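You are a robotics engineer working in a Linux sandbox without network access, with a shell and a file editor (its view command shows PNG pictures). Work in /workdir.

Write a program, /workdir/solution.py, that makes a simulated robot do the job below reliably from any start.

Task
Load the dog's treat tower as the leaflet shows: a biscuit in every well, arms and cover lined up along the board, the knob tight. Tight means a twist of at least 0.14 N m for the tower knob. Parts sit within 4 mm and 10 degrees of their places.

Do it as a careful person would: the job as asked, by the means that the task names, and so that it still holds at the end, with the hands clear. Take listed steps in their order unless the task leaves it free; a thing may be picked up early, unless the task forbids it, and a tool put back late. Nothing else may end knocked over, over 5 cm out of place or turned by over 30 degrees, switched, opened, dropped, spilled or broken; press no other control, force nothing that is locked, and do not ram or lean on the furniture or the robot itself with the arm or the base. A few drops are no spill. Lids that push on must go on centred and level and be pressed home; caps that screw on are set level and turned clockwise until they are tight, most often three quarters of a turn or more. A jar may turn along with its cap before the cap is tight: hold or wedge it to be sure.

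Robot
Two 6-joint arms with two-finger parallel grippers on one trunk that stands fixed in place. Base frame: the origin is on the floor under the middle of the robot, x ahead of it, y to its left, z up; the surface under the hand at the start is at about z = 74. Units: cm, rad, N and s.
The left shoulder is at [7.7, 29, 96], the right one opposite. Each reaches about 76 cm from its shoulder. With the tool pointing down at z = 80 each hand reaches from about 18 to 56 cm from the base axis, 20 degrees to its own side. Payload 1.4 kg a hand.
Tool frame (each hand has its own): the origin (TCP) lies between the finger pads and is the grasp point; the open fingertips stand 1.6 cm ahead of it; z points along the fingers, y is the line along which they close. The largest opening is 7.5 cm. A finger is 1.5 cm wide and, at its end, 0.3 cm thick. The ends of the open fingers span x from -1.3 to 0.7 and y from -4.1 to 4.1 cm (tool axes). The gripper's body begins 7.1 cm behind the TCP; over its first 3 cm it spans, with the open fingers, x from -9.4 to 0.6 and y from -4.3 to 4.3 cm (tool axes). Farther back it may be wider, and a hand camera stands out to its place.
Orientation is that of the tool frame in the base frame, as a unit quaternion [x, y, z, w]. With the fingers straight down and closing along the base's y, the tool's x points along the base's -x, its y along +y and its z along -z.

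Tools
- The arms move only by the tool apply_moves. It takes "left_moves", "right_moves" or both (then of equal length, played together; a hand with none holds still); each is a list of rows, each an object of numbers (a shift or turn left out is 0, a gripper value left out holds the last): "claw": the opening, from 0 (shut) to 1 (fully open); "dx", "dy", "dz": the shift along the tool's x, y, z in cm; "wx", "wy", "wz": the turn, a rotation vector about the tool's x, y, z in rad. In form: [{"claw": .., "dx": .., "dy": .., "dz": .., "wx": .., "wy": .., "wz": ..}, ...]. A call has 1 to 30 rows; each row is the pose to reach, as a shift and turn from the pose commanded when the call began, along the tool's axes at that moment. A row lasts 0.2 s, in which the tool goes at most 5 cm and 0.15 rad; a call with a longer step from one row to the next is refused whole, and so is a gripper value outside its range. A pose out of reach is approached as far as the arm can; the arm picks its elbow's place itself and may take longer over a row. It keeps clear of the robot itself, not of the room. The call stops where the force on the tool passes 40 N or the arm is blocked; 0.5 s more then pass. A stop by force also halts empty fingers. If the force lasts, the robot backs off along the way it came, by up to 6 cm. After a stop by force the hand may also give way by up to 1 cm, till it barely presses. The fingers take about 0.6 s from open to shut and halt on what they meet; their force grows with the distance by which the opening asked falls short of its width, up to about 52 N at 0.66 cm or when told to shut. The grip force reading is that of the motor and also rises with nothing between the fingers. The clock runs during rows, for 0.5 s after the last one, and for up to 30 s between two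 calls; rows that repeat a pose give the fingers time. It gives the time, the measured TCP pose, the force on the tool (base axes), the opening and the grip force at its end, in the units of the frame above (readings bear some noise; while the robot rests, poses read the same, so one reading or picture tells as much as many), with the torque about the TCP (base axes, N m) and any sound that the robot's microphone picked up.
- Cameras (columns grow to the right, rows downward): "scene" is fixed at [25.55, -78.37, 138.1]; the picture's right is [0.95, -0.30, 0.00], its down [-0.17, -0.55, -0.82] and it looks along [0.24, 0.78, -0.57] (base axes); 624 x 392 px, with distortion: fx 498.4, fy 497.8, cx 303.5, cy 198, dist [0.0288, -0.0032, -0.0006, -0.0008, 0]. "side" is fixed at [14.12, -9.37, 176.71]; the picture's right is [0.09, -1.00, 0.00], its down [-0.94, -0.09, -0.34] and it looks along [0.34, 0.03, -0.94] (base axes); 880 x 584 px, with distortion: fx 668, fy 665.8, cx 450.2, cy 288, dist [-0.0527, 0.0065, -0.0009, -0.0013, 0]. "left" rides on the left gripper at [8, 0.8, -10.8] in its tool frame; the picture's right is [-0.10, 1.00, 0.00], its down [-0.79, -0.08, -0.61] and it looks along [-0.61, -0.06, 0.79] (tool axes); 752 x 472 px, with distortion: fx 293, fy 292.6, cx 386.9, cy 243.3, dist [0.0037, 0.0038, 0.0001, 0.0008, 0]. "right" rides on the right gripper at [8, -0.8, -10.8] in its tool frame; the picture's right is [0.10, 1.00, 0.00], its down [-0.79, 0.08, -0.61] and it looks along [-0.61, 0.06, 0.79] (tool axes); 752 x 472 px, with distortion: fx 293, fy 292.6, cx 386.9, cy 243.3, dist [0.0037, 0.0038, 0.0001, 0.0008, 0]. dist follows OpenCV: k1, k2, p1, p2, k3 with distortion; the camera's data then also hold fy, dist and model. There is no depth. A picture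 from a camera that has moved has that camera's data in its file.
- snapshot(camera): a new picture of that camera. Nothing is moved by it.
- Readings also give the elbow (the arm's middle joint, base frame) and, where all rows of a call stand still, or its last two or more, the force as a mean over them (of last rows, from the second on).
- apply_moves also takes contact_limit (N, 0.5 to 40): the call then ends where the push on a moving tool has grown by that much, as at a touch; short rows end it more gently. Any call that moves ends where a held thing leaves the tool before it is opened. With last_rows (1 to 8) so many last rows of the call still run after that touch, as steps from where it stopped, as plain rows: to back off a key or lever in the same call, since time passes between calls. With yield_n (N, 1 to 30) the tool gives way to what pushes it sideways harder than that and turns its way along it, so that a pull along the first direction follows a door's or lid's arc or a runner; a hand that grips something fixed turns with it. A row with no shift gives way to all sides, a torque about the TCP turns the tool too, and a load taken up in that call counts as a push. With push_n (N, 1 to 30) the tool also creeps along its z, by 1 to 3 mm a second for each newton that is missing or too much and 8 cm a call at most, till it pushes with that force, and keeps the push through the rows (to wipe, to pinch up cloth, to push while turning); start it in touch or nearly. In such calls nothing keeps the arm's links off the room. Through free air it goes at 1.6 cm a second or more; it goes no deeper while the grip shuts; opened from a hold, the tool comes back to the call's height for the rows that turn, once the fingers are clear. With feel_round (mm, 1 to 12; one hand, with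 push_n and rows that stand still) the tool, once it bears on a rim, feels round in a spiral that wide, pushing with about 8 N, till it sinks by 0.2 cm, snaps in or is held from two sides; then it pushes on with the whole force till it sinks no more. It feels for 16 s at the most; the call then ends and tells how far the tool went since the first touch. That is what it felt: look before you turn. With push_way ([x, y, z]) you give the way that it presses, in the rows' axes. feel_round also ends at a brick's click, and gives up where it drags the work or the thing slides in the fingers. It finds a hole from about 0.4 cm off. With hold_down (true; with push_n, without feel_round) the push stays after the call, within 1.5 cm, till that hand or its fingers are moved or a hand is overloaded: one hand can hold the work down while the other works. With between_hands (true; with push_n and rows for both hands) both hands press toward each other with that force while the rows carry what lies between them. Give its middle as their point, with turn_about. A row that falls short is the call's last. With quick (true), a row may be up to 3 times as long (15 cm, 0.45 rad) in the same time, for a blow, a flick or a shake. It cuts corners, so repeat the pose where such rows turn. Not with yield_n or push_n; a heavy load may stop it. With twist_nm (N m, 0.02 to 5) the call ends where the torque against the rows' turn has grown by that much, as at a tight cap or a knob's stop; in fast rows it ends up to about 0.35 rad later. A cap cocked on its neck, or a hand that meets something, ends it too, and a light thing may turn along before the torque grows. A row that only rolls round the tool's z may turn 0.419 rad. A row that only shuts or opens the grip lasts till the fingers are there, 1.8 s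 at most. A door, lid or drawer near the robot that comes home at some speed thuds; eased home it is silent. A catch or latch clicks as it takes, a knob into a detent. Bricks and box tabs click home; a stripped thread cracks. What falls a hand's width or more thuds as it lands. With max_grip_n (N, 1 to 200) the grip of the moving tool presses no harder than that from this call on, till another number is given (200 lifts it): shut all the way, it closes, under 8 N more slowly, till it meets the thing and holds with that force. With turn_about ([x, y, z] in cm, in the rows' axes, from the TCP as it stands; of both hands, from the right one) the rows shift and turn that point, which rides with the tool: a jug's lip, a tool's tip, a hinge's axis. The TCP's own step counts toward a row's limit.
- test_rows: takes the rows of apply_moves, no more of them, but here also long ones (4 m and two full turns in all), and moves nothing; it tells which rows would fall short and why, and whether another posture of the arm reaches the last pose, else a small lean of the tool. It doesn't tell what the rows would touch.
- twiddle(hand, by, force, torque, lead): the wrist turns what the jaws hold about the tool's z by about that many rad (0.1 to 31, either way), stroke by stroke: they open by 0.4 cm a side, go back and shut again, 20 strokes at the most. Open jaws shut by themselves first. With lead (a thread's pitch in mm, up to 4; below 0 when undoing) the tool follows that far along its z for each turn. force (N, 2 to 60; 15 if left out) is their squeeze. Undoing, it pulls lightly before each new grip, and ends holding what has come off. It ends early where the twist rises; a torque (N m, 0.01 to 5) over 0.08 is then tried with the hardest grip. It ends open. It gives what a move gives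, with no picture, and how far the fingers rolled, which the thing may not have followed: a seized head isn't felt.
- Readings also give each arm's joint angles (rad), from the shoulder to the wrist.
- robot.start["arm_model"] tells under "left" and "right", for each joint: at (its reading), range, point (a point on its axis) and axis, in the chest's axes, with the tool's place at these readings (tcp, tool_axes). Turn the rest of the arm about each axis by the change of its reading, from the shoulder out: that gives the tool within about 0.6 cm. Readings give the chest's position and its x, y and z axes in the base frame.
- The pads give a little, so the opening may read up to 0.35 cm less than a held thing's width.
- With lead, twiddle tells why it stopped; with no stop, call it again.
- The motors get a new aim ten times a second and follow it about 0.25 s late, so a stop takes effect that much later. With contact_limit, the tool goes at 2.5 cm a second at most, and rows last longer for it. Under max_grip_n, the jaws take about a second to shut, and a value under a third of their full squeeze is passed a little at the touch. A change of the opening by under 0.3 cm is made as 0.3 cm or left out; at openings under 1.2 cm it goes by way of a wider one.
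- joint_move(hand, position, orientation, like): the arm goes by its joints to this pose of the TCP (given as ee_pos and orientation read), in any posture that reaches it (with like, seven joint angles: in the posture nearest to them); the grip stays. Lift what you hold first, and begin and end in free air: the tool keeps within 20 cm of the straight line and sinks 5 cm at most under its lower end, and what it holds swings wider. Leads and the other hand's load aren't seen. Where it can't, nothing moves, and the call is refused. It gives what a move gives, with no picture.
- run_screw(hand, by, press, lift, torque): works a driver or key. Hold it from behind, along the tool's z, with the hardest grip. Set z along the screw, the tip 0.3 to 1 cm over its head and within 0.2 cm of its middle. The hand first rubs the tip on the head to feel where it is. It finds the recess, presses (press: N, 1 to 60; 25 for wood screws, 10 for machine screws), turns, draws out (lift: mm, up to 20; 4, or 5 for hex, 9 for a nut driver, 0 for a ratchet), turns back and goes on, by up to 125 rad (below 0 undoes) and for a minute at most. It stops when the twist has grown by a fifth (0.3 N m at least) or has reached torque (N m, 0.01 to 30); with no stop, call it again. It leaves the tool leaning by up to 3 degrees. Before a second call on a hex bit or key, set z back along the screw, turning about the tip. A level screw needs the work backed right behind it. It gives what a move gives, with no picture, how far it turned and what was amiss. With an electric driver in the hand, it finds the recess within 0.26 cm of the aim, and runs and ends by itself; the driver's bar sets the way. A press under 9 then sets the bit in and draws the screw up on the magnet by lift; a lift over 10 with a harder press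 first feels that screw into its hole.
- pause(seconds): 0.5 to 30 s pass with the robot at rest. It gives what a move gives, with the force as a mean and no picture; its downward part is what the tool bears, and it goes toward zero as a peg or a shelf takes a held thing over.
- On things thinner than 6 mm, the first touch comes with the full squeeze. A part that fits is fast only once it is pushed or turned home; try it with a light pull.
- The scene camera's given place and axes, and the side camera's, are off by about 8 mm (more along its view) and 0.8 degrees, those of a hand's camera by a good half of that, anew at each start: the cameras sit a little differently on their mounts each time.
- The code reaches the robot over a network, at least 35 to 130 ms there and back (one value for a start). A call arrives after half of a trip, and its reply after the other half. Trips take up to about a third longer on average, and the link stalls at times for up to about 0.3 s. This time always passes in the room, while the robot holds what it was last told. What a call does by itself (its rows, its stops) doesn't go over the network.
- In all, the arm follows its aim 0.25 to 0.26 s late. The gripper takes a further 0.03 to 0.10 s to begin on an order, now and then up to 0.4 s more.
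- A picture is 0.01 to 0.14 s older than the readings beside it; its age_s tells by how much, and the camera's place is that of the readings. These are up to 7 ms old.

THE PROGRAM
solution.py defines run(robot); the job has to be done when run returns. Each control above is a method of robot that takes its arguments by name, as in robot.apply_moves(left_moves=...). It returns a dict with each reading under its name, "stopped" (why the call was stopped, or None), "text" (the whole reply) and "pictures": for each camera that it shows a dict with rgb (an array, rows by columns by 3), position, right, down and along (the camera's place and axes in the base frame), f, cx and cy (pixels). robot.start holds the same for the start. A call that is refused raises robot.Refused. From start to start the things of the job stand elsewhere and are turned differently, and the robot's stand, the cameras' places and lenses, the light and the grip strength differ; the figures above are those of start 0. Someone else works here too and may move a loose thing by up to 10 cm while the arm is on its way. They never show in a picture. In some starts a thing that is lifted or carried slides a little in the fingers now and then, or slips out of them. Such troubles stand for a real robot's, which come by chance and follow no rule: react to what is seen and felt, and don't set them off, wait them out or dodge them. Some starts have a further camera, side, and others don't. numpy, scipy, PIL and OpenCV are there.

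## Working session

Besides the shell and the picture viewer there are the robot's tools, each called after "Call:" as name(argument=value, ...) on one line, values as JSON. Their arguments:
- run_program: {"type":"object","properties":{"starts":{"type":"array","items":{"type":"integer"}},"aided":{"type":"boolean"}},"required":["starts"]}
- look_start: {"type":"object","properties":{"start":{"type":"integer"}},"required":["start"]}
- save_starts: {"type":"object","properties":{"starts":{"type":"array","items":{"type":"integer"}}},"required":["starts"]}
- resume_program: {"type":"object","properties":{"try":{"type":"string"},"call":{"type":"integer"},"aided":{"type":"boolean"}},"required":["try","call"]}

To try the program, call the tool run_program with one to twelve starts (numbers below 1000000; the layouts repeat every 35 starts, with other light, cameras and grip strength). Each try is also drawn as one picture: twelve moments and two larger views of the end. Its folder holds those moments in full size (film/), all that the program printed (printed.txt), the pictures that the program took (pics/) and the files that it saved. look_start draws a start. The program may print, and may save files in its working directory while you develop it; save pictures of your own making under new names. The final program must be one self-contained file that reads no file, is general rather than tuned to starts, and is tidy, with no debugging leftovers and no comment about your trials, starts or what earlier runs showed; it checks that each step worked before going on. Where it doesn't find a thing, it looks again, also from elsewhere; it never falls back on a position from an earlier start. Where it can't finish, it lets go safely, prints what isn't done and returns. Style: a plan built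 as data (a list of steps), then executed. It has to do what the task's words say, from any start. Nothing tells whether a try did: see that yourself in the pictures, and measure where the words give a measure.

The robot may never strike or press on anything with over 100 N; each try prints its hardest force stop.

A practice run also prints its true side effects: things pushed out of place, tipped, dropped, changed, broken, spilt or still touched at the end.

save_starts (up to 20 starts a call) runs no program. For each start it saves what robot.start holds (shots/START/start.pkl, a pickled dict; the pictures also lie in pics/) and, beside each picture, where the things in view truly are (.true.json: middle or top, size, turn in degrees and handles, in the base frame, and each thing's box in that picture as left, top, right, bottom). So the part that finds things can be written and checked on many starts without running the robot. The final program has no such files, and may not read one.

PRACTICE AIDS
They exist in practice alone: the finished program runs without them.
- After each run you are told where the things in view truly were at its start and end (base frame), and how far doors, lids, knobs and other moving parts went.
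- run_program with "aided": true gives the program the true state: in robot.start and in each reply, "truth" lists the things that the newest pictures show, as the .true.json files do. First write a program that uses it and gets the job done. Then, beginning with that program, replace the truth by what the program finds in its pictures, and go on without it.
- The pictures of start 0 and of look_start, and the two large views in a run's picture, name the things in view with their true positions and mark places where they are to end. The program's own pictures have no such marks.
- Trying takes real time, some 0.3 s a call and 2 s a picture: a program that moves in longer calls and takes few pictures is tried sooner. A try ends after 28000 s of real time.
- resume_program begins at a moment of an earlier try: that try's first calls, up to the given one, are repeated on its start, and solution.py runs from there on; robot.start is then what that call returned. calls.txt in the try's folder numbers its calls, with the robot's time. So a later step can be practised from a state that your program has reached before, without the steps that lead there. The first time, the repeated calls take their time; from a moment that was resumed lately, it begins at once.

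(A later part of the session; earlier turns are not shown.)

```bash
cd /workdir && cat src/g_plan.py src/h_skills.py src/z_main.py
```

```text
# ---------------------------------------------------------------- planning
TILTS = np.radians(np.arange(15, 56, 5))
TURNS = np.radians(np.arange(0, 360, 10))
TIP = np.array([0.7, 0.0, 1.6])
HIGH = 92.5
STAND_EDGE = (14.5, 84.0)
SKEW, CAGE = np.radians(30), 2 * END_R + 0.3
WIDTHS = {"arm": WAIST, "cover": WAIST, "biscuit": 2 * BISCUIT_R, "knob": 2 * KNOB_R}


def clearance(points, bodies):
    """How far points stay from the bodies, which are taken to reach down to the table."""
    least, points = 5.0, np.atleast_2d(points)
    for body in bodies:
        local = carry(inverse(body.pose), points)
        for solid in body.shape.solids:
            near = local[np.linalg.norm((local - solid.middle)[:, :2], axis=1) < solid.radius + 2.5]
            if len(near):
                least = min(least, (near @ solid.uppers[:, :3].T + solid.uppers[:, 3]).max(1).min())
    return least


def pinch(point, tilt, yaw=0.0):
    """The tool's pose with the lowest corner of its fingertips at a point."""
    T = tool_pose(point, yaw, tilt)
    return shifted(T, -T[:3, :3] @ TIP)


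def shortfall(margin, least, ample):
    return np.inf if margin < least else 4 * max(0.0, 1 - margin / ample) ** 2


def strain(hand, T, lift=0.0):
    """The cost of reaching a pose, and the one above it."""
    room = hand.room(T)
    return shortfall(min(room, hand.room(shifted(T, UP * lift))) if lift and room > 0 else room, 0.0, 0.3)


def body_gap(hand, T, gap):
    """How far the gripper stays outside the zones that the robot keeps free around its stand and its shoulder."""
    points = carry(hand.chain.forward(hand.angles(T)), gripper_points(gap, hand.sign)[1])
    stand = np.linalg.norm((points[:, ::2] - STAND_EDGE).clip(0), axis=1).min() - 2.4
    return min(stand, np.linalg.norm((points - hand.base)[:, :2], axis=1).min() - 8.5)


def crowding(hand, T, gap, bodies, touched=()):
    """The cost of the gripper's nearness to things; its fingers may come close to those that are touched."""
    fingers, rest = (carry(T, points) for points in gripper_points(gap, hand.sign))
    near = clearance(fingers, [body for body in bodies if body not in touched])
    far = min(clearance(rest, bodies), rest[:, 2].min() - TABLE)
    return shortfall(near, 0.15, 0.8) + shortfall(far, 0.4, 2.0) + shortfall(body_gap(hand, T, gap), 0.0, 1.5)


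def leaning(tilt):
    return ((np.degrees(tilt) - 25) / 20) ** 2


def easiest(options, further):
    """The cheapest of (cost, option) pairs; the further cost is worked out only where it may matter."""
    least, best = np.inf, None
    for cost, option in sorted(options, key=lambda pair: pair[0]):
        if cost < least and (total := cost + further(option)) < least:
            least, best = total, option
    return least, best


def grips(thing):
    """Ways to hold a thing, each a cost and the tool's pose in the thing's frame."""
    for tilt in TILTS:
        if thing.shape.long:
            yield leaning(tilt), pinch((-0.3, 0, 0.3), tilt)
        else:
            yield leaning(tilt), pinch((-0.3, 0, 0.45 if thing.kind == "biscuit" else 0.7), tilt)


def openings(thing):
    return [round(WIDTHS[thing.kind] + more, 1) for more in (2.0, 1.2)]


def best_pick(scene, hand, thing, grip, at):
    """The cost of taking a thing that lies at a pose, and the turn and the opening to take it with."""
    turns = np.arange(SYMMETRY[thing.kind]) * 2 * np.pi / SYMMETRY[thing.kind]
    costs = [(strain(hand, at @ flat(0, 0, 0, a) @ grip, 4.0), a) for a in turns]
    options = [(cost + 0.5 * i, (a, gap)) for cost, a in costs for i, gap in enumerate(openings(thing))]
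    return easiest(options, lambda o: crowding(hand, at @ flat(0, 0, 0, o[0]) @ grip, o[1], scene.bodies(thing)))


class Goal:
    """Where a thing is to be let go: a place in a body's frame, and the cost of each turn that it may have there."""

    def __init__(self, body, place, lift, turns):
        self.body, self.place, self.lift, self.turns = body, place, lift, turns

    def pose(self, yaw):
        return (self.body.pose if self.body else pose()) @ flat(*self.place, yaw)

    def best(self, scene, hand, thing, grip):
        """The cost of bringing a thing here with a grip, and the turn to give it."""
        options = [(cost + strain(hand, self.pose(yaw) @ grip, self.lift), yaw)
                   for yaw, cost in self.turns.items() if cost < np.inf]
        gap, touched = openings(thing)[1], [self.body] + [p for p in scene.things if p.parent is not None]
        return easiest(options, lambda yaw: crowding(hand, self.pose(yaw) @ grip, gap, scene.bodies(thing), touched))


def best_carry(scene, thing, goal, at=None):
    """The cost of the best way to take a thing to a goal, and its hand, grip, turn and opening."""
    picks = []
    for hand in scene.hands:
        for cost, grip in grips(thing):
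            more, how = best_pick(scene, hand, thing, grip, thing.pose if at is None else at)
            if how:
                picks.append((cost + more, (hand, grip, *how)))
    return easiest(picks, lambda way: goal.best(scene, way[0], thing, way[1])[0])


def swivel_path(scene, hand, part, z, start, end, tilt):
    """Tool poses that keep the fingers around the part's near end while it swivels between two turns."""
    path = []
    for yaw in np.linspace(start, end, int(abs(end - start) / 0.09) + 2):
        T = scene.board.pose @ flat(0, 0, z, yaw)
        centre = carry(T, (-WELL_AT, 0, 0.9 if part.kind == "arm" else 0.5))
        toward = yaw_of(T) + np.clip(wrap(hand.outward(centre) - yaw_of(T)), -SKEW, SKEW)
        path.append(pinch(centre - 0.35 * heading(toward), tilt, toward))
    return path


def best_swivel(scene, part, z, yaw):
    """The cost of the best way to line up a part that has this turn, and its hand, first and last turn, and tilt."""
    options = []
    for hand in scene.hands:
        for end in (0, np.pi):
            for start in (end + wrap(yaw - end), end + wrap(yaw + np.pi - end)):
                for tilt in TILTS[1:] if abs(start - end) < 2.2 else ():
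                    ends = [swivel_path(scene, hand, part, z, a, a, tilt)[0] for a in (end, start)]
                    cost = leaning(tilt) + 0.5 * abs(start - end) + max(strain(hand, T, 3.0) for T in ends)
                    options.append((cost, (hand, start, end, tilt)))
    touched = [thing for thing in scene.things if thing.parent is not None]

    def further(way):
        path = swivel_path(scene, way[0], part, z, *way[1:])
        return max(crowding(way[0], T, FULL_GAP, scene.bodies(), touched + [scene.board]) for T in path[::-4])

    return easiest(options, further)
# ---------------------------------------------------------------- getting about
SQUEEZE = {"arm": 200, "cover": 200, "biscuit": 4, "knob": 12}
UNDER_PALM = 8.3
SWEEPS = [(-0.15, 0.15), (0.15, 0.45), (0.1, -0.2), (-0.2, -0.5), (-0.45, 0.0), (0.0, 0.45)]


def within_reach(hand, T):
    """The pose, moved toward the shoulder or away from it as far as the arm needs."""
    inward = -heading(hand.outward(T[:3, 3]))
    nearby = (shifted(T, inward * d) for d in sorted(np.arange(-8, 9, 0.5), key=abs))
    return next((near for near in nearby if hand.room(near) > 0.02), T)


def above(hand, T, height):
    return within_reach(hand, shifted(T, UP * max(0.0, height)))


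def rise(hand, height):
    hand.move(above(hand, hand.tool.pose, height), free=False)


def fly(hand, target, gap=None):
    """Up to the height for carrying, across, and down to a pose."""
    hand.forget()
    if hand.adrift:
        rise(hand, HIGH - hand.tool.place[2])
        hand.synchronise()
    start = hand.tool.pose
    corners = [start, above(hand, start, HIGH - start[2, 3]), above(hand, target, HIGH - target[2, 3]), target]
    legs = [eased(a, b) for a, b in zip(corners, corners[1:]) if length(twist(a, b)) > 0.05]
    hand.follow([T for leg in legs for T in leg] or [target], gap)


def park(hand):
    if length(hand.tool.place - station(hand, PARK)[:3, 3]) > 3:
        fly(hand, station(hand, PARK))


def travel(scene, hand, target, gap=None):
    """Flies a hand to a pose, once the other has made room."""
    for other in scene.hands:
        if other is not hand:
            park(other)
    fly(hand, target, gap)


def check(scene, hand, fixed, *others):
    """Looks with a hand, and makes sure that a thing still is where the plan took it to be."""
    was = fixed.pose
    scene.look(hand, fixed, *others)
    if length(twist(fixed.pose, was) * (1, 1, 1, 0, 0, 10 * fixed.shape.long)) > 1.3:
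        raise Trouble(f"the {fixed.name} has been moved")


def tour(scene, hand):
    for place in LOOKOUTS:
        travel(scene, hand, station(hand, place), place[5])
        yield Shot(hand, hand.picture())


def survey(scene):
    """Looks the table over with both hands."""
    if not scene.calibrate([shot for hand in scene.hands for shot in tour(scene, hand)]):
        raise Trouble("the pictures of the board don't agree")


def find_missing(scene):
    """Looks from place after place till all things are found."""
    for hand in scene.hands:
        shots = tour(scene, hand)
        while missing := [thing for thing in scene.things if not thing.known]:
            shot = next(shots, None)
            if shot is None:
                break
            scene.refine([shot])
            scene.locate(missing, [shot])


# ---------------------------------------------------------------- handling
def take(scene, thing, hand, grip, yaw, gap):
    """Picks a thing up from where it lies."""
    yaw += yaw_of(thing.pose)
    thing.face(yaw)
    travel(scene, hand, above(hand, thing.pose @ grip, 6.0), gap)
    check(scene, hand, thing)
    hand.move(shifted(thing.pose @ grip, 0.2 * UP), free=False, pace=2.0)
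    check(scene, hand, thing)
    hand.settle(thing.pose @ grip, across=0.15, height=0.15)
    if length(twist(hand.tool.pose, thing.pose @ grip)[:3]) > 0.5:
        raise Trouble(f"the fingers don't get around the {thing.name}")
    hand.grip(WIDTHS[thing.kind] - (0.35 if thing.kind == "biscuit" else 1.0), SQUEEZE[thing.kind])
    if not -0.22 < hand.gap - WIDTHS[thing.kind] < 0.3:
        hand.grip(gap)
        raise Trouble(f"the fingers missed the {thing.name}")
    centre = carry(inverse(hand.tool.pose), thing.place) * (1, 0, 1)
    thing.lay(flat(*carry(hand.tool.pose, centre), yaw_of(hand.tool.pose) + np.pi), hand.tool)
    hand.held = thing
    rise(hand, 4.0)


def fetch(scene, thing, goal):
    """Gets a thing into a hand that can bring it to a goal."""
    if thing.parent is None:
        _, way = best_carry(scene, thing, goal)
        if way is None:
            raise Trouble(f"no hand can bring the {thing.name} to its place")
        take(scene, thing, *way)
    return next(hand for hand in scene.hands if hand.held is thing)


def hand_for(hand, T):
    """The tool's pose that puts the held thing at a pose."""
    return T @ inverse(hand.held.local)


def line_up_over(scene, hand, target, across=0.12):
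    """Corrects and looks in turn, till the held thing is seen at the pose that target() gives."""
    for _ in range(4):
        if length(twist(hand.held.pose, target())[:3]) > 0.6:
            hand.move(hand_for(hand, target()), pace=2.0)
        hand.settle(target(), across=0.8 * across, angle=0.012, body=hand.held)
        check(scene, hand, scene.board, hand.held)
        miss = twist(hand.held.pose, target())
        if length(miss[:2]) < 1.5 * across and length(miss[3:5]) < 0.02 and abs(miss[2]) < 0.4:
            return


def bring(scene, hand, goal):
    """Brings the held thing exactly above its goal; returns the turn that it has there."""
    _, yaw = goal.best(scene, hand, hand.held, inverse(hand.held.local))
    if yaw is None:
        raise Trouble(f"the {hand.side} hand doesn't reach the place of the {hand.held.name}")
    travel(scene, hand, above(hand, hand_for(hand, goal.pose(yaw)), goal.lift + 2.5))
    check(scene, hand, scene.board, hand.held)
    line_up_over(scene, hand, lambda: shifted(goal.pose(yaw), UP * goal.lift))
    return yaw


def let_go(hand, T, parent):
    thing, hand.held = hand.held, None
    thing.lay(T, parent)
    hand.grip(openings(thing)[1])


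# ---------------------------------------------------------------- the steps
def slide_down(hand, T):
    """Lowers the held part along the post to a pose; where it catches, it is swept to and fro till it goes on."""
    part, sweeps, centre = hand.held, list(SWEEPS), T

    def at(z, ahead=0.0, aside=0.0):
        return hand_for(hand, centre @ pose((ahead, aside, z - T[2, 3])))

    shoulder = TABLE + POST_H
    while (z := part.place[2]) > T[2, 3] + 0.4:
        aim = max(T[2, 3] - 0.5, min(z, shoulder) - (1.0 if z > shoulder - 1.2 else 3.0))
        hand.move(at(aim), free=False, pace=1.2)
        if shoulder - 3.0 < part.place[2] < shoulder - 0.5:
            centre = shifted(centre, (part.place - centre[:3, 3]) * (0.6, 0.6, 0))
        if part.place[2] > min(z, shoulder) - 0.3 and part.place[2] > T[2, 3] + 0.4:
            if not sweeps:
                raise Trouble(f"the {part.name} sticks on the post")
            drift = np.linspace(*sweeps.pop(0), 17)
            hand.follow([at(aim, x, y) for x, y in zip(drift, 0.6 * np.sin(np.arange(17) * np.pi / 4))], free=False)


def thread(scene, name):
    """Slides an arm or the cover down the post."""
    part = scene.parts[name]
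    seat = BOARD_H + sum(other.shape.height for other in scene.stack())
    release = max(seat, STUD_TOP - UNDER_PALM)
    swivels = [best_swivel(scene, part, seat, yaw)[0] for yaw in TURNS[:len(TURNS) // 2]]
    goal = Goal(scene.board, (0, 0, release), STUD_TOP + 1.0 - release, dict(zip(TURNS, swivels * 2)))
    hand = fetch(scene, part, goal)
    yaw = bring(scene, hand, goal)
    slide_down(hand, goal.pose(yaw))
    let_go(hand, shifted(goal.pose(yaw), UP * (seat - release)), scene.board)
    rise(hand, goal.lift)
    scene.look(hand, scene.board, part)


def askew(part):
    return abs(wrap(yaw_of(part.local), np.pi))


def swivel(scene, name):
    """Turns a part on the post till it lies along the board."""
    part = scene.parts[name]
    z = part.local[2, 3]
    for _ in range(4):
        if askew(part) < np.radians(1.2):
            return
        _, way = best_swivel(scene, part, z, yaw_of(part.local))
        if way is None:
            raise Trouble(f"no hand can swivel the {name}")
        hand, start, end, tilt = way
        first = above(hand, swivel_path(scene, hand, part, z, start, end, tilt)[0], 3.5)
        if length(twist(hand.tool.pose, first)) > 1.5:
            travel(scene, hand, first, FULL_GAP)
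            check(scene, hand, scene.board, part)
        path = swivel_path(scene, hand, part, z, start + wrap(yaw_of(part.local) - start, np.pi), end, tilt)
        hand.move(path[0], pace=2.0)
        hand.settle(path[0], across=0.3)
        hand.grip(CAGE)
        hand.follow(path + [path[-1]], free=False)
        part.local = flat(0, 0, z, yaw_of(part.local) + wrap(end - start))
        scene.look(hand, scene.board)
        last = swivel_path(scene, hand, part, z, end, end, tilt)[0]
        hand.settle(last, across=0.08, height=0.3, angle=0.04)
        hand.grip(0.0, 4)
        hand.grip(FULL_GAP)
        part.local = flat(0, 0, z, yaw_of(part.local) - wrap(yaw_of(part.local), np.pi))
        rise(hand, 3.5)
        scene.look(hand, scene.board, part)
    if askew(part) > np.radians(2.5):
        raise Trouble(f"the {name} isn't lined up")


def fill(scene, name, end):
    """Lays a biscuit into one well of an arm."""
    arm = scene.parts[name]
    goal = Goal(arm, (end * WELL_AT, 0, ARM_H - 0.3), 1.8, dict.fromkeys(TURNS, 0.0))
    held = [hand.held for hand in scene.hands if hand.held]
    loose = [biscuit for biscuit in scene.biscuits if biscuit.known and biscuit.parent is None]
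    if not held + loose:
        raise Trouble("no biscuit is to be seen")
    biscuit = held[0] if held else easiest([(0, b) for b in loose], lambda b: best_carry(scene, b, goal)[0])[1] or loose[0]
    hand = fetch(scene, biscuit, goal)
    yaw = bring(scene, hand, goal)
    line_up_over(scene, hand, lambda: goal.pose(yaw), 0.1)
    let_go(hand, shifted(goal.pose(yaw), UP * (0.3 - WELL_DEPTH)), arm)
    rise(hand, 5.0)
    try:
        scene.look(hand, scene.board, biscuit)
    except Trouble:
        pass
# ---------------------------------------------------------------- the plan
PLAN = [
    (survey,),
    (thread, "blue arm"), (swivel, "blue arm"), (fill, "blue arm", 1), (fill, "blue arm", -1),
    (thread, "yellow arm"), (swivel, "yellow arm"), (fill, "yellow arm", 1), (fill, "yellow arm", -1),
    (thread, "green arm"), (swivel, "green arm"), (fill, "green arm", 1), (fill, "green arm", -1),
    (thread, "cover"), (swivel, "cover"),
]


def attempt(scene, step, *details):
    for _ in range(3):
        try:
            if step is not survey:
                find_missing(scene)
            step(scene, *details)
            return True
        except Trouble as trouble:
            print(f"{step.__name__} {' '.join(map(str, details))}: {trouble}")
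    return False


def run(robot):
    scene = Scene(robot)
    for i, step in enumerate(PLAN):
        if not attempt(scene, *step):
            print("Not done:", ", ".join(" ".join(map(str, (s[0].__name__, *s[1:]))) for s in PLAN[i:]))
            break
    for hand in scene.hands:
        park(hand)
```

```bash
cd /workdir && cat dev/wrap.py dev/mkres.py dev/replay.py dev/kinsim.py dev/drawing.py dev/common.py; ls runs | tail -12; cat runs/019_start8/log.txt | cut -c1-220 | head -150
```

```text
# ================= development logging
import pickle as _pk, time as _tm, os as _os
np.set_printoptions(precision=2, suppress=True, linewidth=170)
_F = open('log.txt', 'w'); _ST = dict(n=0, calls=0, t=0, truth=None, pic=None); _os.makedirs('looks', exist_ok=True)
def say(*a): print('%4d %5.0f' % (_ST['calls'], _ST['t']), *a, file=_F, flush=True)
class _Robot:
    def __init__(s, r): s.r, s.start, s.Refused = r, r.start, r.Refused
    def __getattr__(s, name):
        def call(**k):
            _ST['calls'] += 1
            o = getattr(s.r, name)(**k); _ST['t'] = o.get('time', _ST['t']); _ST['last'] = o
            if name == 'snapshot': _ST['truth'] = o.get('truth'); _ST['pic'] = o['pictures'][k['camera']]
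            if _ST.get('verbose') and name != 'snapshot':
                h = 'left' if 'left_moves' in k else 'right'; say('   ', name[:5], len(k.get(h + '_moves', [])), 'gap', o[h + '_finger_gap'], 'grip', o[h + '_grip_force'], 'z', o[h + '_ee_pos'][2], 'F', o[h + '_wrist_force'])
            if o.get('stopped'): say('STOP', o['stopped'])
            for key in o:
                if 'sound' in key or 'heard' in key: say('SOUND', key, o[key])
            return o
        return call
_KEY = {'board': 'treat', 'blue arm': 'blue', 'yellow arm': 'yellow', 'green arm': 'green', 'cover': 'white', 'knob': 'tower', 'biscuit': 'dog'}
def _true(t):
    c = [x for x in _ST['truth'] or [] if x['name'].startswith(_KEY[t.name])]
    return min(c, key=lambda x: length(np.array(x['centre'][:2]) - t.place[:2])) if c else None
def _tp(x): return flat(*x['centre'][:2], x['foot_top_z'][0], np.radians(x['yaw']))
def _state(S):
    return dict(things=[(t.known, t.local, None if t.parent is None else S.things.index(t.parent) if t.parent in S.things else [h.tool for h in S.hands].index(t.parent) - 2) for t in S.things],
                hands=[{k: getattr(h, k) for k in ('offset', 'shift', 'fix', 'links', 'motors', 'gap', 'home', 'aim', 'lead', 'adrift')} | dict(mount=h.camera.local) for h in S.hands])
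_look = Scene.look
def look(S, hand, *wanted):
    st = _state(S); before = hand.tool.pose; t0 = _tm.process_time()
    try: _look(S, hand, *wanted)
    finally:
        _ST['n'] += 1; p = dict(_ST['pic']); p['rgb'] = cv2.imencode('.jpg', p['rgb'], [1, 97])[1]
        _pk.dump((st, hand.side, [S.things.index(w) for w in wanted], p, _ST['truth']), open('looks/%03d.pkl' % _ST['n'], 'wb'))
        out = []; b = _true(S.board)
        for w in wanted:
            x = _true(w); s = '%s %.2f/%d' % (w.name[:5], w.support, w.seen)
            if x and b and w.parent is not None:
                B = _tp(b); B = B @ flat(0, 0, 0, np.pi * (abs(wrap(yaw_of(B) - yaw_of(S.board.pose))) > 1.5))
                e = inverse(S.board.pose) @ w.pose; c = carry(inverse(B), x['centre']); ec = carry(e, (0, 0, w.shape.height / 2))
                s += ' est%s true%s yaw %.1f/%.0f tilt %.1f/%s' % (ec, c, np.degrees(wrap(yaw_of(e), np.pi)), np.degrees(wrap(np.radians(x['yaw']) - yaw_of(B), np.pi)), np.degrees(np.arccos(min(1, e[2, 2]))), x['tilt'])
            out.append(s)
        say(' look', _ST['n'], hand.side[0], 'd%s' % (twist(before, hand.tool.pose) * [1, 1, 1, 57, 57, 57]).round(1), *out, '%.1fs' % (_tm.process_time() - t0))
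Scene.look = look
_calibrate = Scene.calibrate
def calibrate(S, shots):
    _pk.dump([(s.hand.side, s.links, s.gap, dict(s.picture, rgb=cv2.imencode('.jpg', s.picture['rgb'], [1, 97])[1])) for s in shots], open('survey_%04d.pkl' % _ST['calls'], 'wb'))
    return _calibrate(S, shots)
Scene.calibrate = calibrate
def _restore(S, st):
    for h, d in zip(S.hands, st['hands']):
        for k, v in d.items(): setattr(h, k, v)
        h.camera.local = d['mount']; h.tool.local = twisted(h.modelled(), h.fix); h.held = None
    for t, (known, local, parent) in zip(S.things, st['things']):
        t.known, t.local = known, local
        t.parent = None if parent is None else S.things[parent] if parent >= 0 else S.hands[parent + 2].tool
        if parent is not None and parent < 0: S.hands[parent + 2].held = t
_attempt = attempt
def attempt(scene, step, *d):
    say('STEP', step.__name__, *d); _ST['S'] = scene
    r = _attempt(scene, step, *d)
    if step is survey: say(' offsets', *[np.degrees(h.offset).round(1) for h in scene.hands], 'known', sum(t.known for t in scene.things))
    _pk.dump((_state(scene), _ST['calls']), open('state_%04d.pkl' % _ST['calls'], 'wb'))
    return r
_take = take
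def take(scene, thing, hand, grip, *a):
    say(' take', thing.name, hand.side, 'tilt %.0f' % np.degrees(np.arccos(-grip[2, 2])), thing.place)
    try: _take(scene, thing, hand, grip, *a)
    finally: say('  gap', hand.gap, _ST['last'].get(hand.side + '_grip_force'))
_slide = slide_down
def slide_down(hand, T):
    c = _ST['calls']; _slide(hand, T); say(' slid in', _ST['calls'] - c, 'calls', twist(hand.held.pose, T) * [1, 1, 1, 57, 57, 57], _ST['last'][hand.side + '_wrist_force'])
_init = Trouble.__init__
def _tinit(s, *a): say('TROUBLE', *a); _init(s, *a)
Trouble.__init__ = _tinit
_run = run
def run(robot):
    _ST['quiet'] = 1
    _pk.dump({k: v if k != 'pictures' else {c: dict(p, rgb=None) for c, p in v.items()} for k, v in robot.start.items() if k not in ('truth', 'text')}, open('start.pkl', 'wb'))
    _run(_Robot(robot)); say('END cpu %.0f' % _tm.process_time())
# mkres.py RUN CALL body.py : dev/r.py resumes with the scene as it was; body defines go(scene, robot)
import sys,pickle,base64,zlib,os,re
run,call,body=sys.argv[1:4]; d='/workdir/runs/'+run
st,calls=pickle.load(open(f'{d}/state_{int(call):04d}.pkl','rb'))
if os.path.exists(d+'/start.pkl'): start=pickle.load(open(d+'/start.pkl','rb'))
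else:
    s=pickle.load(open('/workdir/shots/%s/start.pkl'%re.search(r'start(\d+)',run)[1],'rb'))
    start={k:v if k!='pictures' else {c:dict(p,rgb=None) for c,p in v.items()} for k,v in s.items() if k not in('truth','text')}
blob=base64.b64encode(zlib.compress(pickle.dumps((st,calls,start)))).decode()
open('/workdir/dev/r.py','w').write(open(body).read()+f'''
def run(robot):
    import base64, zlib
    st, _ST['calls'], start = _pk.loads(zlib.decompress(base64.b64decode("{blob}")))
    _pk.dump(start, open('start.pkl', 'wb'))
    R = _Robot(robot); R.start = start
    S = _ST['S'] = Scene(R); _restore(S, st)
    go(S, R)
''')
from vis import *
import sys,vis
def restore(run,n):
    d='/workdir/runs/'+run
    st,side,wanted,p,tr=pickle.load(open(f'{d}/looks/{n:03d}.pkl','rb'))
    if os.path.exists(d+'/start.pkl'): start=pickle.load(open(d+'/start.pkl','rb'))
    else: start=load(int(run.split('start')[1]))
    S=Scene(Fake(start))
    for h,dd in zip(S.hands,st['hands']):
        for k,v in dd.items(): setattr(h,k,v)
        h.camera.local=dd['mount']; h.tool.local=twisted(h.modelled(),h.fix)
    for t,(known,local,parent) in zip(S.things,st['things']):
        t.known,t.local=known,local
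        t.parent=None if parent is None else S.things[parent] if parent>=0 else S.hands[parent+2].tool
        if parent is not None and parent<0: S.hands[parent+2].held=t
    p=dict(p,rgb=cv2.imdecode(p['rgb'],1)); hand=S.hands[side=='right']; hand.picture=lambda:p
    return S,hand,[S.things[i] for i in wanted],tr
import os
def relook(run,n):
    S,hand,wanted,tr=restore(run,n)
    try: S.look(hand,*wanted)
    except Trouble as e: print(n,e)
    return S,hand,wanted,tr
if __name__=='__main__':
    ims=[]
    for a in sys.argv[2:]:
        run,n=a.split(':') if ':' in a else (sys.argv[1],a)
        S,hand,wanted,tr=relook(run,int(n)); print(n,*['%s %.2f/%d'%(w.name,w.support,w.seen) for w in wanted])
        ims.append(draw(S.edges[0].view,S.edges,1)[::-1,::-1])
    mont(ims,'a.png',2,1)
# kinematic dry run: exact robot, no vision
from vis import *
import sys
exec(compile(open('/workdir/src/z_main.py').read(),'z_main','exec'))
NOTE=[]
def send(self,aims,gaps=None,**o):
    if gaps:
        g=gaps[-1]
        if g<0.1 and o.get('max_grip_n'):
            t=min(S.things[1:],key=lambda t:length(t.place-self.tool.place)); g=WIDTHS[t.kind]-0.1
        if g>0.1 or o or len(aims)>3: self.gap=g
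def run_(self,path,gap=None,free=True):
    if gap is not None: self.gap=gap
    for q in path:
        self.links=self.motors=q; self.tool.local=self.modelled()
        r=self.chain.room(q); ST['room']=min(ST['room'],r); ST['rows']+=1
        f,rest=(carry(self.tool.pose,p) for p in gripper_points(round(self.gap,1),self.sign))
        c=clearance(rest,S.bodies(self.held)); ST['clear']=min(ST['clear'],c)
        ST['post']=min(ST['post'],clearance(f,[S.post]))
Hand.send=send; Hand.run=run_; Hand.synchronise=lambda s:setattr(s,'adrift',False); Hand.settle=lambda s,*a,**k:True
Scene.look=lambda s,*a:None
_take=take
def take(scene,thing,hand,grip,yaw,gap):
    NOTE.append('%s%s%d'%(thing.name[:2],hand.side[0].upper(),round(np.degrees(np.arccos(-grip[2,2]))))); _take(scene,thing,hand,grip,yaw,gap)
import vis; vis.take=take
_sw=swivel
def swivel_(scene,name):
    p=scene.parts[name]; c,w=best_swivel(scene,p,p.local[2,3],yaw_of(p.local))
    if w: NOTE.append('(%s%d/%d)'%(w[0].side[0].upper(),round(np.degrees(w[3])),round(np.degrees(w[2]-w[1]))))
    _sw(scene,name)
swivel_.__name__='swivel'
def setup(n,dx=0,dy=0):
    global S,ST
    S=Scene(Fake(load(n))); ST=dict(room=9,clear=9,post=9,rows=0); NOTE.clear()
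    B=[b for b in true_bodies(truth(n)) if b.name!='post']
    for t in S.things:
        b=next((b for b in B if b.colour==t.colour),None)
        if b: B.remove(b); t.lay(b.pose)
    S.board.local=shifted(S.board.local,np.array([dx,dy,0]))
if __name__=='__main__':
  vis.find_missing=lambda s:None
  for n in map(int,sys.argv[1:]):
    setup(n); t0=time.time()
    for st in PLAN[1:]:
        try: (swivel_ if st[0] is _sw else st[0])(S,*st[1:])
        except Trouble as e: NOTE.append('!! '+str(e)); break
    print(n,' '.join(NOTE),'|',' '.join('%s %.2f'%kv for kv in ST.items()),'t%.0f'%(time.time()-t0),flush=True)
def draw(view,sets,scale=2):
    im=cv2.resize((view.rgb.clip(0,1)**0.8*255).astype(np.uint8),None,fx=scale,fy=scale,interpolation=cv2.INTER_CUBIC)
    for e in sets:
        if e.view is not view: continue
        w,m,wt=e.misses(2.0); u=view.project(w)[0]
        for p,q in zip(u,wt/e.weight):
            cv2.circle(im,tuple(((p+.5)*scale*8-4).astype(int)),10,(0,255,0) if q>0.4 else (255,255,0) if q>0.15 else (255,0,255),-1,cv2.LINE_AA,3)
    return im
import pickle, json, numpy as np, cv2
def load(n):
    return pickle.load(open(f'/workdir/shots/{n}/start.pkl','rb'))
def truth(n):
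    import glob
    out={}
    for f in sorted(glob.glob(f'/workdir/shots/{n}/pics/*.true.json')):
        for t in json.load(open(f))['things']:
            out[(t['name'],tuple(t['centre']))]=t
    return list(out.values())
def save(name,rgb): cv2.imwrite('/workdir/dev/'+name, np.ascontiguousarray(rgb[...,::-1]))
def mont(ims,name,cols=2,scale=1):
    ims=[cv2.resize(a,None,fx=scale,fy=scale,interpolation=cv2.INTER_CUBIC if scale>1 else cv2.INTER_AREA) for a in ims]
    h=max(a.shape[0] for a in ims); w=max(a.shape[1] for a in ims)
    ims=[np.pad(a,((0,h-a.shape[0]),(0,w-a.shape[1]),(0,0))) for a in ims]
    while len(ims)%cols: ims.append(np.zeros_like(ims[0]))
    save(name,np.vstack([np.hstack(ims[i:i+cols]) for i in range(0,len(ims),cols)]))
def rd(f): return cv2.imread(f)[...,::-1].copy()
012_start4
012_start5
013_start4
014_start4
015_start4
016_start1
017_start2
018_start2
019_start1
019_start4
019_start5
019_start8
   0     0 STEP survey
  25    36  offsets [-0.2  0.1  0.1 -1.3  0.4 -0.9] [-0.6 -0.   0.   1.4  1.5 -4.8] known 12
  25    36 STEP thread blue arm
  25    36  take blue arm right tilt 45 [ 65.56 -22.49  74.  ]
  27    67  look 1 r d[-0.   0.  -0.1  0.1 -0.3  0. ] blue  0.71/117 0.1s
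  29    70  look 2 r d[ 0.  -0.   0.  -0.1  0.2  0. ] blue  0.47/129 0.6s
  33    76   gap 3.95 52.4
  35    80  look 3 r d[-0.2  0.  -0.4 -0.1  0.1  0.2] board 0.91/45 blue  0.54/122 est[ 0.44  0.34 17.67] true[ 0.48  0.23 17.8 ] yaw -49.2/-49 tilt 0.5/0 0.2s
  39    85  look 4 r d[ 0.1 -0.2 -0.1  0.   0.2 -0.1] board 0.85/50 blue  0.53/122 est[-0.32 -0.12 15.22] true[-0.29 -0.12 15.3 ] yaw -49.8/-50 tilt 0.2/0 0.2s
  41    87  look 5 r d[-0.1  0.   0.1 -0.1  0.   0. ] board 0.87/49 blue  0.54/122 est[ 0.04  0.15 15.25] true[ 0.09  0.11 15.3 ] yaw -49.9/-50 tilt 0.3/0 0.2s
  54   127 TROUBLE the blue arm sticks on the post
  56   131  look 6 r d[-0.2  0.1 -0.5 -0.4  0.1  0.1] board 0.95/55 blue  0.56/122 est[ 0.15  0.16 17.08] true[ 0.19  0.11 17.2 ] yaw -69.5/-70 tilt 0.6/1 0.1s
  64   141  look 7 r d[ 0.1 -0.1 -0.   0.2 -0.1 -0.1] board 0.92/64 blue  0.56/122 est[-0.33 -0.03 14.45] true[-0.29 -0.12 14.5 ] yaw -70.2/-70 tilt 0.5/1 0.2s
  72   152  look 8 r d[-0.   0.1 -0.  -0.1  0.   0. ] board 0.94/62 blue  0.55/122 est[ 0.02  0.16 14.7 ] true[ 0.09  0.11 14.8 ] yaw -69.8/-70 tilt 0.2/0 0.1s
  75   155  look 9 r d[ 0.   0.   0.  -0.1  0.1  0. ] board 0.92/62 blue  0.55/122 est[ 0.04 -0.1  14.92] true[ 0.  0. 15.] yaw -70.4/-70 tilt 0.4/0 0.1s
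  80   166  slid in 5 calls [-0.03 -0.08 -0.03 -0.07  0.13 -0.  ] [0.5, 1.2, -0.8]
  83   169  look 10 r d[ 0.1 -0.   0.   0.1  0.2 -0.1] board 0.91/81 blue  0.83/65 est[-0.  -0.   4.5] true[ 0.01 -0.1   4.4 ] yaw -70.1/-70 tilt 0.0/0 0.2s
  83   169 STEP swivel blue arm
  85   173  look 11 r d[-0.1 -0.2 -0.1 -0.4  0.3  0. ] board 0.80/121 blue  0.61/104 est[-0.  -0.   4.5] true[ 0.01 -0.1   4.4 ] yaw -70.1/-70 tilt 0.0/0 0.2s
  89   180  look 12 r d[ 0.1 -0.  -0.   0.5  0.4 -0.1] board 0.67/102 0.2s
  95   187  look 13 r d[ 0.   0.  -0.1 -0.2  0.2  0. ] board 0.80/101 blue  0.72/97 est[-0.  -0.   4.5] true[ 0.01 -0.1   4.4 ] yaw -0.6/-1 tilt 0.0/0 0.2s
  95   187 STEP fill blue arm 1
  95   187  take biscuit left tilt 45 [ 46.34 -10.06  74.  ]
  98   201  look 14 l d[-0.3  0.1 -0.7  0.8 -0.3 -0. ] biscu 0.88/28 0.5s
 100   204  look 15 l d[0.1 0.1 0.  0.3 0.3 0. ] biscu 0.71/26 0.2s
 104   211   gap 2.9 5.9
 106   216  look 16 l d[-0.  -0.1 -0.2  0.4  0.4  0.1] board 0.77/105 biscu 0.74/20 est[ 6.68  0.23 10.52] true[ 6.79  0.37 10.5 ] yaw 70.3/-54 tilt 0.2/0 0.2s
 108   218  look 17 l d[ 0.  0.  0.  0. -0.  0.] board 0.58/104 biscu 0.49/22 est[6.93 0.24 8.14] true[6.91 0.08 8.1 ] yaw 69.5/-55 tilt 4.0/0 0.2s
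 115   227  look 18 l d[ 0.  -0.   0.  -0.  -0.2 -0. ] board 0.67/108 biscu 0.54/21 est[ 6.82 -0.13  8.14] true[ 6.73 -0.23  8.1 ] yaw 69.1/-56 tilt 2.5/3 0.2s
 122   236  look 19 l d[-0.  -0.  -0.   0.2  0.2 -0. ] board 0.54/106 biscu 0.45/22 est[ 6.74 -0.29  8.13] true[ 6.65 -0.54  8.  ] yaw 69.0/-56 tilt 1.3/2 0.7s
 124   238  look 20 l d[ 0.   0.   0.   0.1 -0.   0.1] board 0.56/105 biscu 0.47/23 est[ 6.87 -0.23  7.99] true[ 6.84 -0.32  7.9 ] yaw 69.8/-55 tilt 1.9/3 0.2s
 132   248  look 21 l d[-0.1 -0.  -0.  -0.1  0.1 -0.1] board 0.56/92 biscu 0.69/20 est[ 6.55 -0.23  6.37] true[ 6.63 -0.14  6.3 ] yaw 69.5/-55 tilt 2.1/1 0.2s
 135   252  look 22 l d[-0.   0.1  0.  -0.1 -0.1  0. ] board 0.70/87 biscu 0.84/12 est[6.85 0.06 6.08] true[ 6.92 -0.02  6.  ] yaw 70.7/-54 tilt 0.4/1 0.2s
 138   255  look 23 l d[-0.   0.  -0.1 -0.  -0.1 -0. ] board 0.71/90 biscu 0.90/10 est[6.87 0.31 6.  ] true[6.9  0.18 5.9 ] yaw 71.3/-54 tilt 1.0/1 0.2s
 141   258  look 24 l d[ 0.1 -0.1 -0.   0.1  0.3  0.1] board 0.77/85 biscu 0.91/14 est[6.84 0.1  4.59] true[6.9  0.18 4.5 ] yaw 72.1/-54 tilt 0.0/0 0.2s
 141   258 STEP fill blue arm -1
 143   262  take biscuit right tilt 35 [ 50.56 -23.01  74.  ]
 146   272  look 25 r d[-0.  -0.1  0.  -0.  -0.4  0. ] biscu 0.92/28 0.1s
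 148   275  look 26 r d[-0.1  0.   0.   0.   0.   0.1] biscu 0.85/27 0.1s
 151   280   gap 2.92 6.1
 153   285  look 27 r d[-0.1  0.1 -0.4 -0.3  1.4  0.4] board 0.72/110 biscu 0.62/20 est[-5.87 -1.07 10.03] true[-5.96 -0.82 10.  ] yaw -60.8/-87 tilt 2.2/1 0.2s
 156   288  look 28 r d[ 0.3 -0.1  0.3 -0.1 -0.3 -0.3] board 0.70/93 biscu 0.81/20 est[-7.18 -0.56  8.19] true[-7.3  -0.31  8.1 ] yaw -68.5/85 tilt 0.2/2 0.2s
 161   294  look 29 r d[-0.   0.1  0.  -0.  -0.1  0. ] board 0.68/98 biscu 0.84/20 est[-6.68 -0.15  8.16] true[-6.72  0.03  8.  ] yaw -67.9/86 tilt 0.6/2 0.2s
 169   305  look 30 r d[ 0.  -0.1  0.1  0.  -0.1 -0. ] board 0.68/93 biscu 0.40/20 est[-7.06 -0.19  6.28] true[-7.1 -0.2  6.1] yaw -68.0/86 tilt 0.6/3 0.2s
 173   310  look 31 r d[-0.  -0.1 -0.  -0.  -0.3  0. ] board 0.70/90 biscu 0.44/20 est[-6.87 -0.2   6.3 ] true[-6.9  -0.28  6.1 ] yaw -68.2/86 tilt 0.3/3 0.2s
 176   313  look 32 r d[ 0.1  0.2 -0.1 -0.1  0.4 -0.1] board 0.73/96 biscu 0.89/15 est[-6.86 -0.39  4.62] true[-6.9  -0.28  4.5 ] yaw -67.7/86 tilt 0.0/0 0.1s
 176   313 STEP thread yellow arm
 176   313  take yellow arm left tilt 50 [57.82 30.1  74.  ]
 179   324  look 33 l d[ 0.   0.  -0.  -0.8 -0.2 -0.2] yello 0.65/119 0.2s
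 181   326  look 34 l d[ 0.   0.1  0.1  0.1 -0.1  0.1] yello 0.57/73 0.1s
 185   331   gap 3.96 48.3
 187   337  look 35 l d[ 0.  -0.1 -0.4  0.9  0.9 -0.1] board 0.78/62 yello 0.58/71 est[-0.23 -0.42 17.33] true[-0.18 -0.31 17.3 ] yaw 69.3/69 tilt 0.6/0 0.2s
 195   348  look 36 l d[ 0.  -0.  -0.1  0.2  0.1  0. ] board 0.75/75 yello 0.53/71 est[ 0.03  0.04 15.1 ] true[ 0.19  0.21 15.1 ] yaw 70.1/69 tilt 0.6/1 0.1s
 201   363  slid in 6 calls [-0.31  0.2   0.01  0.07  0.12  0.  ] [-1.5, 1.3, -0.8]
 204   366  look 37 l d[-0.   0.1 -0.  -0.2 -0.1 -0. ] board 0.73/66 yello 0.67/65 est[-0.  -0.   6.9] true[ 0.01 -0.1   6.8 ] yaw 69.8/69 tilt 0.0/0 0.1s
 204   366 STEP swivel yellow arm
 207   378  look 38 r d[-0.1 -0.1 -0.3 -0.6 -0.2  0. ] board 0.65/109 yello 0.63/101 est[-0.  -0.   6.9] true[ 0.01 -0.1   6.8 ] yaw 70.3/69 tilt 0.0/0 0.2s
 211   387  look 39 r d[ 0.2 -0.2  0.1  0.6  1.  -0.1] board 0.75/84 0.2s
 219   397  look 40 r d[-0.   0.  -0.1 -0.2  0.2  0.1] board 0.77/79 yello 0.74/92 est[ 0.  -0.   6.9] true[0.  0.  6.8] yaw -1.3/-1 tilt 0.0/0 0.2s
 224   403  look 41 r d[ 0.1 -0.1  0.1  0.1 -0.  -0.1] board 0.80/83 0.2s
 230   409  look 42 r d[-0.1 -0.  -0.1  0.2  0.1  0.1] board 0.84/77 yello 0.75/96 est[ 0.  -0.   6.9] true[0.  0.  6.8] yaw -0.5/0 tilt 0.0/0 0.2s
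 230   409 STEP fill yellow arm 1
 230   409  take biscuit left tilt 45 [44.74 -3.94 74.  ]
 233   423  look 43 l d[-0.3  0.4 -0.5  0.8  0.3  0. ] biscu 0.89/28 0.2s
 235   425  look 44 l d[ 0.1  0.  -0.   0.1  0.2 -0. ] biscu 0.88/26 0.2s
 239   433   gap 2.92 6.7
 241   438  look 45 l d[ 0.2 -0.  -0.2  0.6  0.3 -0. ] board 0.67/56 biscu 0.65/22 est[ 7.   -0.48 12.42] true[ 6.97 -0.82 12.4 ] yaw 69.2/16 tilt 3.1/1 0.2s
 243   440  look 46 l d[-0. -0.  0. -0.  0. -0.] board 0.67/72 biscu 0.48/22 est[ 6.67 -0.29 10.49] true[ 6.64 -0.34 10.4 ] yaw 69.3/17 tilt 1.4/4 0.2s
 250   449  look 47 l d[ 0.   0.  -0.   0.2  0.2  0. ] board 0.70/78 biscu 0.59/19 est[ 6.84 -0.18  9.81] true[6.91 0.08 9.8 ] yaw 69.5/17 tilt 6.0/5 0.2s
 257   458  look 48 l d[-0.  -0.   0.  -0.2 -0.  -0. ] board 0.70/74 biscu 0.77/18 est[ 6.72 -0.25 10.35] true[ 6.81  0.08 10.3 ] yaw 68.7/15 tilt 2.9/3 0.2s
 264   467  look 49 l d[-0.  -0.  -0.   0.1 -0.3 -0. ] board 0.63/74 biscu 0.68/18 est[ 6.7   0.03 10.22] true[ 6.7   0.27 10.1 ] yaw 70.4/17 tilt 1.1/2 0.1s
 267   470  look 50 l d[ 0.   0.1  0.  -0.1  0.1  0. ] board 0.64/78 biscu 0.53/13 est[6.87 0.1  8.67] true[6.9  0.18 8.6 ] yaw 70.1/17 tilt 1.4/1 0.2s
 274   479  look 51 l d[-0.  -0.   0.  -0.  -0.1 -0. ] board 0.67/70 biscu 0.80/19 est[ 6.67 -0.31  9.17] true[ 6.73 -0.13  9.1 ] yaw 69.9/17 tilt 1.2/1 0.2s
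 282   489  look 52 l d[-0.  -0.  -0.1 -0.1  0.2 -0. ] board 0.66/73 biscu 0.69/18 est[6.59 0.01 8.68] true[ 6.63 -0.14  8.6 ] yaw 70.0/17 tilt 2.4/1 0.2s
 285   492  look 53 l d[0.1 0.1 0.  0.  0.1 0.1] board 0.66/73 biscu 0.61/9 est[ 7.07 -0.14  8.43] true[ 7.03 -0.21  8.3 ] yaw 70.2/17 tilt 0.2/1 0.2s
 288   495  look 54 l d[ 0.  -0.1 -0.2  0.1  0.2  0.1] board 0.79/39 biscu 0.71/14 est[ 6.98 -0.06  7.01] true[ 7.03 -0.21  7.  ] yaw 71.3/17 tilt 0.0/0 0.2s
 288   495 STEP fill yellow arm -1
 288   495  take biscuit right tilt 35 [46.58 10.75 74.  ]
 291   509  look 55 r d[-0.3 -0.1 -0.5 -1.  -1.   0. ] biscu 0.90/28 0.2s
 293   512  look 56 r d[ 0.1 -0.2  0.   0.   0.1  0. ] biscu 0.85/28 0.2s
 302   525   gap 2.92 6.0
 304   531  look 57 r d[-0.  -0.  -0.2 -0.3  0.4 -0. ] board 0.62/68 biscu 0.54/18 est[-6.92 -0.53 11.84] true[-6.99 -0.39 11.8 ] yaw -68.2/79 tilt 1.9/1 0.3s
 310   539  look 58 r d[-0.1  0.2  0.   0.   0.2  0.1] board 0.62/77 biscu 0.67/18 est[-6.26 -0.06 10.42] true[-6.33  0.26 10.4 ] yaw -68.6/79 tilt 1.1/1 0.2s
 317   548  look 59 r d[ 0.1 -0.1  0.   0.   0.2  0. ] board 0.70/70 biscu 0.64/18 est[-6.85 -0.31 10.38] true[-7.02  0.01 10.4 ] yaw -68.7/79 tilt 1.4/1 0.3s
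 320   551  look 60 r d[ 0.  -0.1 -0.  -0.2  0.1  0. ] board 0.72/70 biscu 0.63/18 est[-6.9  -0.17 10.39] true[-7.03  0.21 10.4 ] yaw -68.7/79 tilt 0.0/2 0.2s
 328   561  look 61 r d[ 0.   0.   0.   0.2  0.1 -0. ] board 0.77/71 biscu 0.62/17 est[-6.84 -0.08  8.64] true[-6.92  0.02  8.6 ] yaw -68.8/79 tilt 4.0/3 0.3s
 335   570  look 62 r d[ 0.  -0.   0.   0.1 -0.   0. ] board 0.75/74 biscu 0.77/12 est[-6.82 -0.13  8.52] true[-6.92  0.02  8.5 ] yaw -69.1/78 tilt 1.7/1 0.3s
 342   579  look 63 r d[-0.  -0.   0.  -0.2 -0.1  0. ] board 0.78/75 biscu 0.77/18 est[-6.89 -0.18  8.53] true[-7.02  0.01  8.5 ] yaw -68.8/79 tilt 1.2/0 0.2s
 349   588  look 64 r d[ 0.  -0.   0.   0.1  0.1 -0. ] board 0.76/79 biscu 0.75/13 est[-6.86 -0.22  8.49] true[-7.02  0.01  8.5 ] yaw -68.2/79 tilt 0.5/1 0.2s
 352   590  look 65 r d[ 0.   0.1 -0.1 -0.1 -0.1 -0.1] board 0.57/82 biscu 0.92/14 est[-6.9  -0.04  6.94] true[-7.02  0.01  7.  ] yaw -69.2/79 tilt 0.0/0 0.2s
 352   590 STEP thread green arm
 352   590  take green arm right tilt 45 [ 52.11 -35.57  74.  ]
 354   597  look 66 r d[ 0.  -0.2 -0.1  0.6 -0.4 -0.1] green 0.59/119 0.1s
 356   600  look 67 r d[-0.  -0.1  0.   0.3  0.4  0. ] green 0.47/133 0.6s
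 360   606   gap 3.96 50.7
 362   612  look 68 r d[ 0.   0.3 -0.6 -0.5  0.8 -0. ] board 0.80/39 green 0.55/122 est[ 0.4  -0.54 16.33] true[ 0.33 -0.38 16.4 ] yaw -59.0/-59 tilt 2.5/2 0.2s
 367   618  look 69 r d[ 0.   0.   0.2 -0.   0.   0. ] board 0.76/31 green 0.56/122 est[ 0.09 -0.04 15.24] true[ 0.   0.  15.2] yaw -59.7/-60 tilt 0.1/0 0.2s
 370   625  slid in 3 calls [-0.17 -0.13  0.11 -0.16  0.31  0.01] [0.3, 0.3, -1.3]
 373   628  look 70 r d[-0.  -0.   0.1  0.1 -0.8 -0. ] board 0.79/25 green 0.67/102 est[ 0.  -0.   9.3] true[ 0.01 -0.1   9.2 ] yaw -60.1/-60 tilt 0.0/0 0.2s
 373   628 STEP swivel green arm
 375   631  look 71 r d[-0.1  0.2 -0.2 -0.4 -0.   0.2] board 0.65/75 green 0.68/107 est[ 0.  -0.   9.3] true[ 0.01 -0.1   9.2 ] yaw -60.1/-60 tilt 0.0/0 0.2s
 379   639  look 72 r d[ 0.2 -0.1  0.   0.4  0.8 -0.3] board 0.73/70 0.2s
 385   645  look 73 r d[ 0.1 -0.2 -0.1 -0.   0.2 -0. ] board 0.90/54 green 0.63/116 est[ 0.  -0.   9.3] true[0.  0.  9.2] yaw 0.8/1 tilt 0.0/0 0.2s
 385   645 STEP fill green arm 1
 385   645  take biscuit left tilt 45 [32.94 -1.71 74.  ]
 389   660  look 74 l d[-0.   0.3 -0.1 -0.1 -0.   0. ] biscu 0.72/28 0.2s
 391   662  look 75 l d[ 0.1  0.2 -0.  -0.4 -0.   0.1] biscu 0.74/25 0.1s
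 400   676   gap 2.92 5.0
 403   684  look 76 l d[ 0.   0.  -0.3  0.6  0.4  0.1] board 0.74/48 biscu 0.83/18 est[ 7.17 -0.06 15.51] true[ 7.31  0.11 15.5 ] yaw 71.9/-6 tilt 0.4/0 0.2s
 411   695  look 77 l d[-0.   0.   0.  -0.1 -0.  -0. ] board 0.74/62 biscu 0.56/22 est[ 7.04  0.49 12.97] true[ 6.99  0.39 13.  ] yaw 71.1/-6 tilt 4.5/0 0.2s
 418   704  look 78 l d[-0.  -0.  -0.  -0.1  0.  -0. ] board 0.73/72 biscu 0.82/18 est[ 6.71  0.09 12.06] true[ 6.79  0.37 12.1 ] yaw 70.6/-7 tilt 5.9/5 0.1s
 426   715  look 79 l d[-0. -0.  0.  0.  0.  0.] board 0.75/62 biscu 0.62/20 est[ 6.82  0.37 12.61] true[ 6.79  0.37 12.6 ] yaw 70.9/-6 tilt 1.1/1 0.2s
 433   723  look 80 l d[-0.   0.  -0.1  0.1 -0.  -0. ] board 0.75/64 biscu 0.68/18 est[ 6.84 -0.06 12.36] true[ 6.9   0.18 12.4 ] yaw 71.1/-6 tilt 2.4/3 0.2s
 438   730  look 81 l d[-0.   0.   0.  -0.1 -0.  -0. ] board 0.77/64 biscu 0.83/11 est[ 6.79  0.02 10.96] true[ 6.89  0.38 10.9 ] yaw 71.0/-6 tilt 1.2/1 0.1s
 445   738  look 82 l d[ 0.  0. -0.  0.  0.  0.] board 0.75/65 biscu 0.64/18 est[ 6.77 -0.07 10.98] true[ 6.89  0.38 11.  ] yaw 70.8/-6 tilt 2.3/1 0.2s
 447   740  look 83 l d[-0.  -0.  -0.  -0.   0.1 -0. ] board 0.77/64 biscu 0.62/18 est[ 6.86  0.18 11.09] true[ 6.98  0.59 11.  ] yaw 70.7/-6 tilt 0.3/1 0.2s
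 454   749  look 84 l d[-0.  -0.1  0.   0.1 -0.  -0. ] board 0.78/55 biscu 0.64/18 est[ 6.53  0.41 11.08] true[6.87 0.68 7.  ] yaw 73.3/25 tilt 0.7/0 0.2s
 457   752  look 85 l d[ 0.  -0.   0.   0.2  0.4  0. ] board 0.72/33 biscu 0.90/13 est[6.55 0.64 9.34] true[6.66 0.77 9.4 ] yaw 74.4/-4 tilt 0.0/0 0.1s
 457   752 STEP fill green arm -1
 457   752 TROUBLE no hand can bring the biscuit to its place
 457   752 TROUBLE no hand can bring the biscuit to its place
 457   752 TROUBLE no hand can bring the biscuit to its place
 458   758 END cpu 59
```

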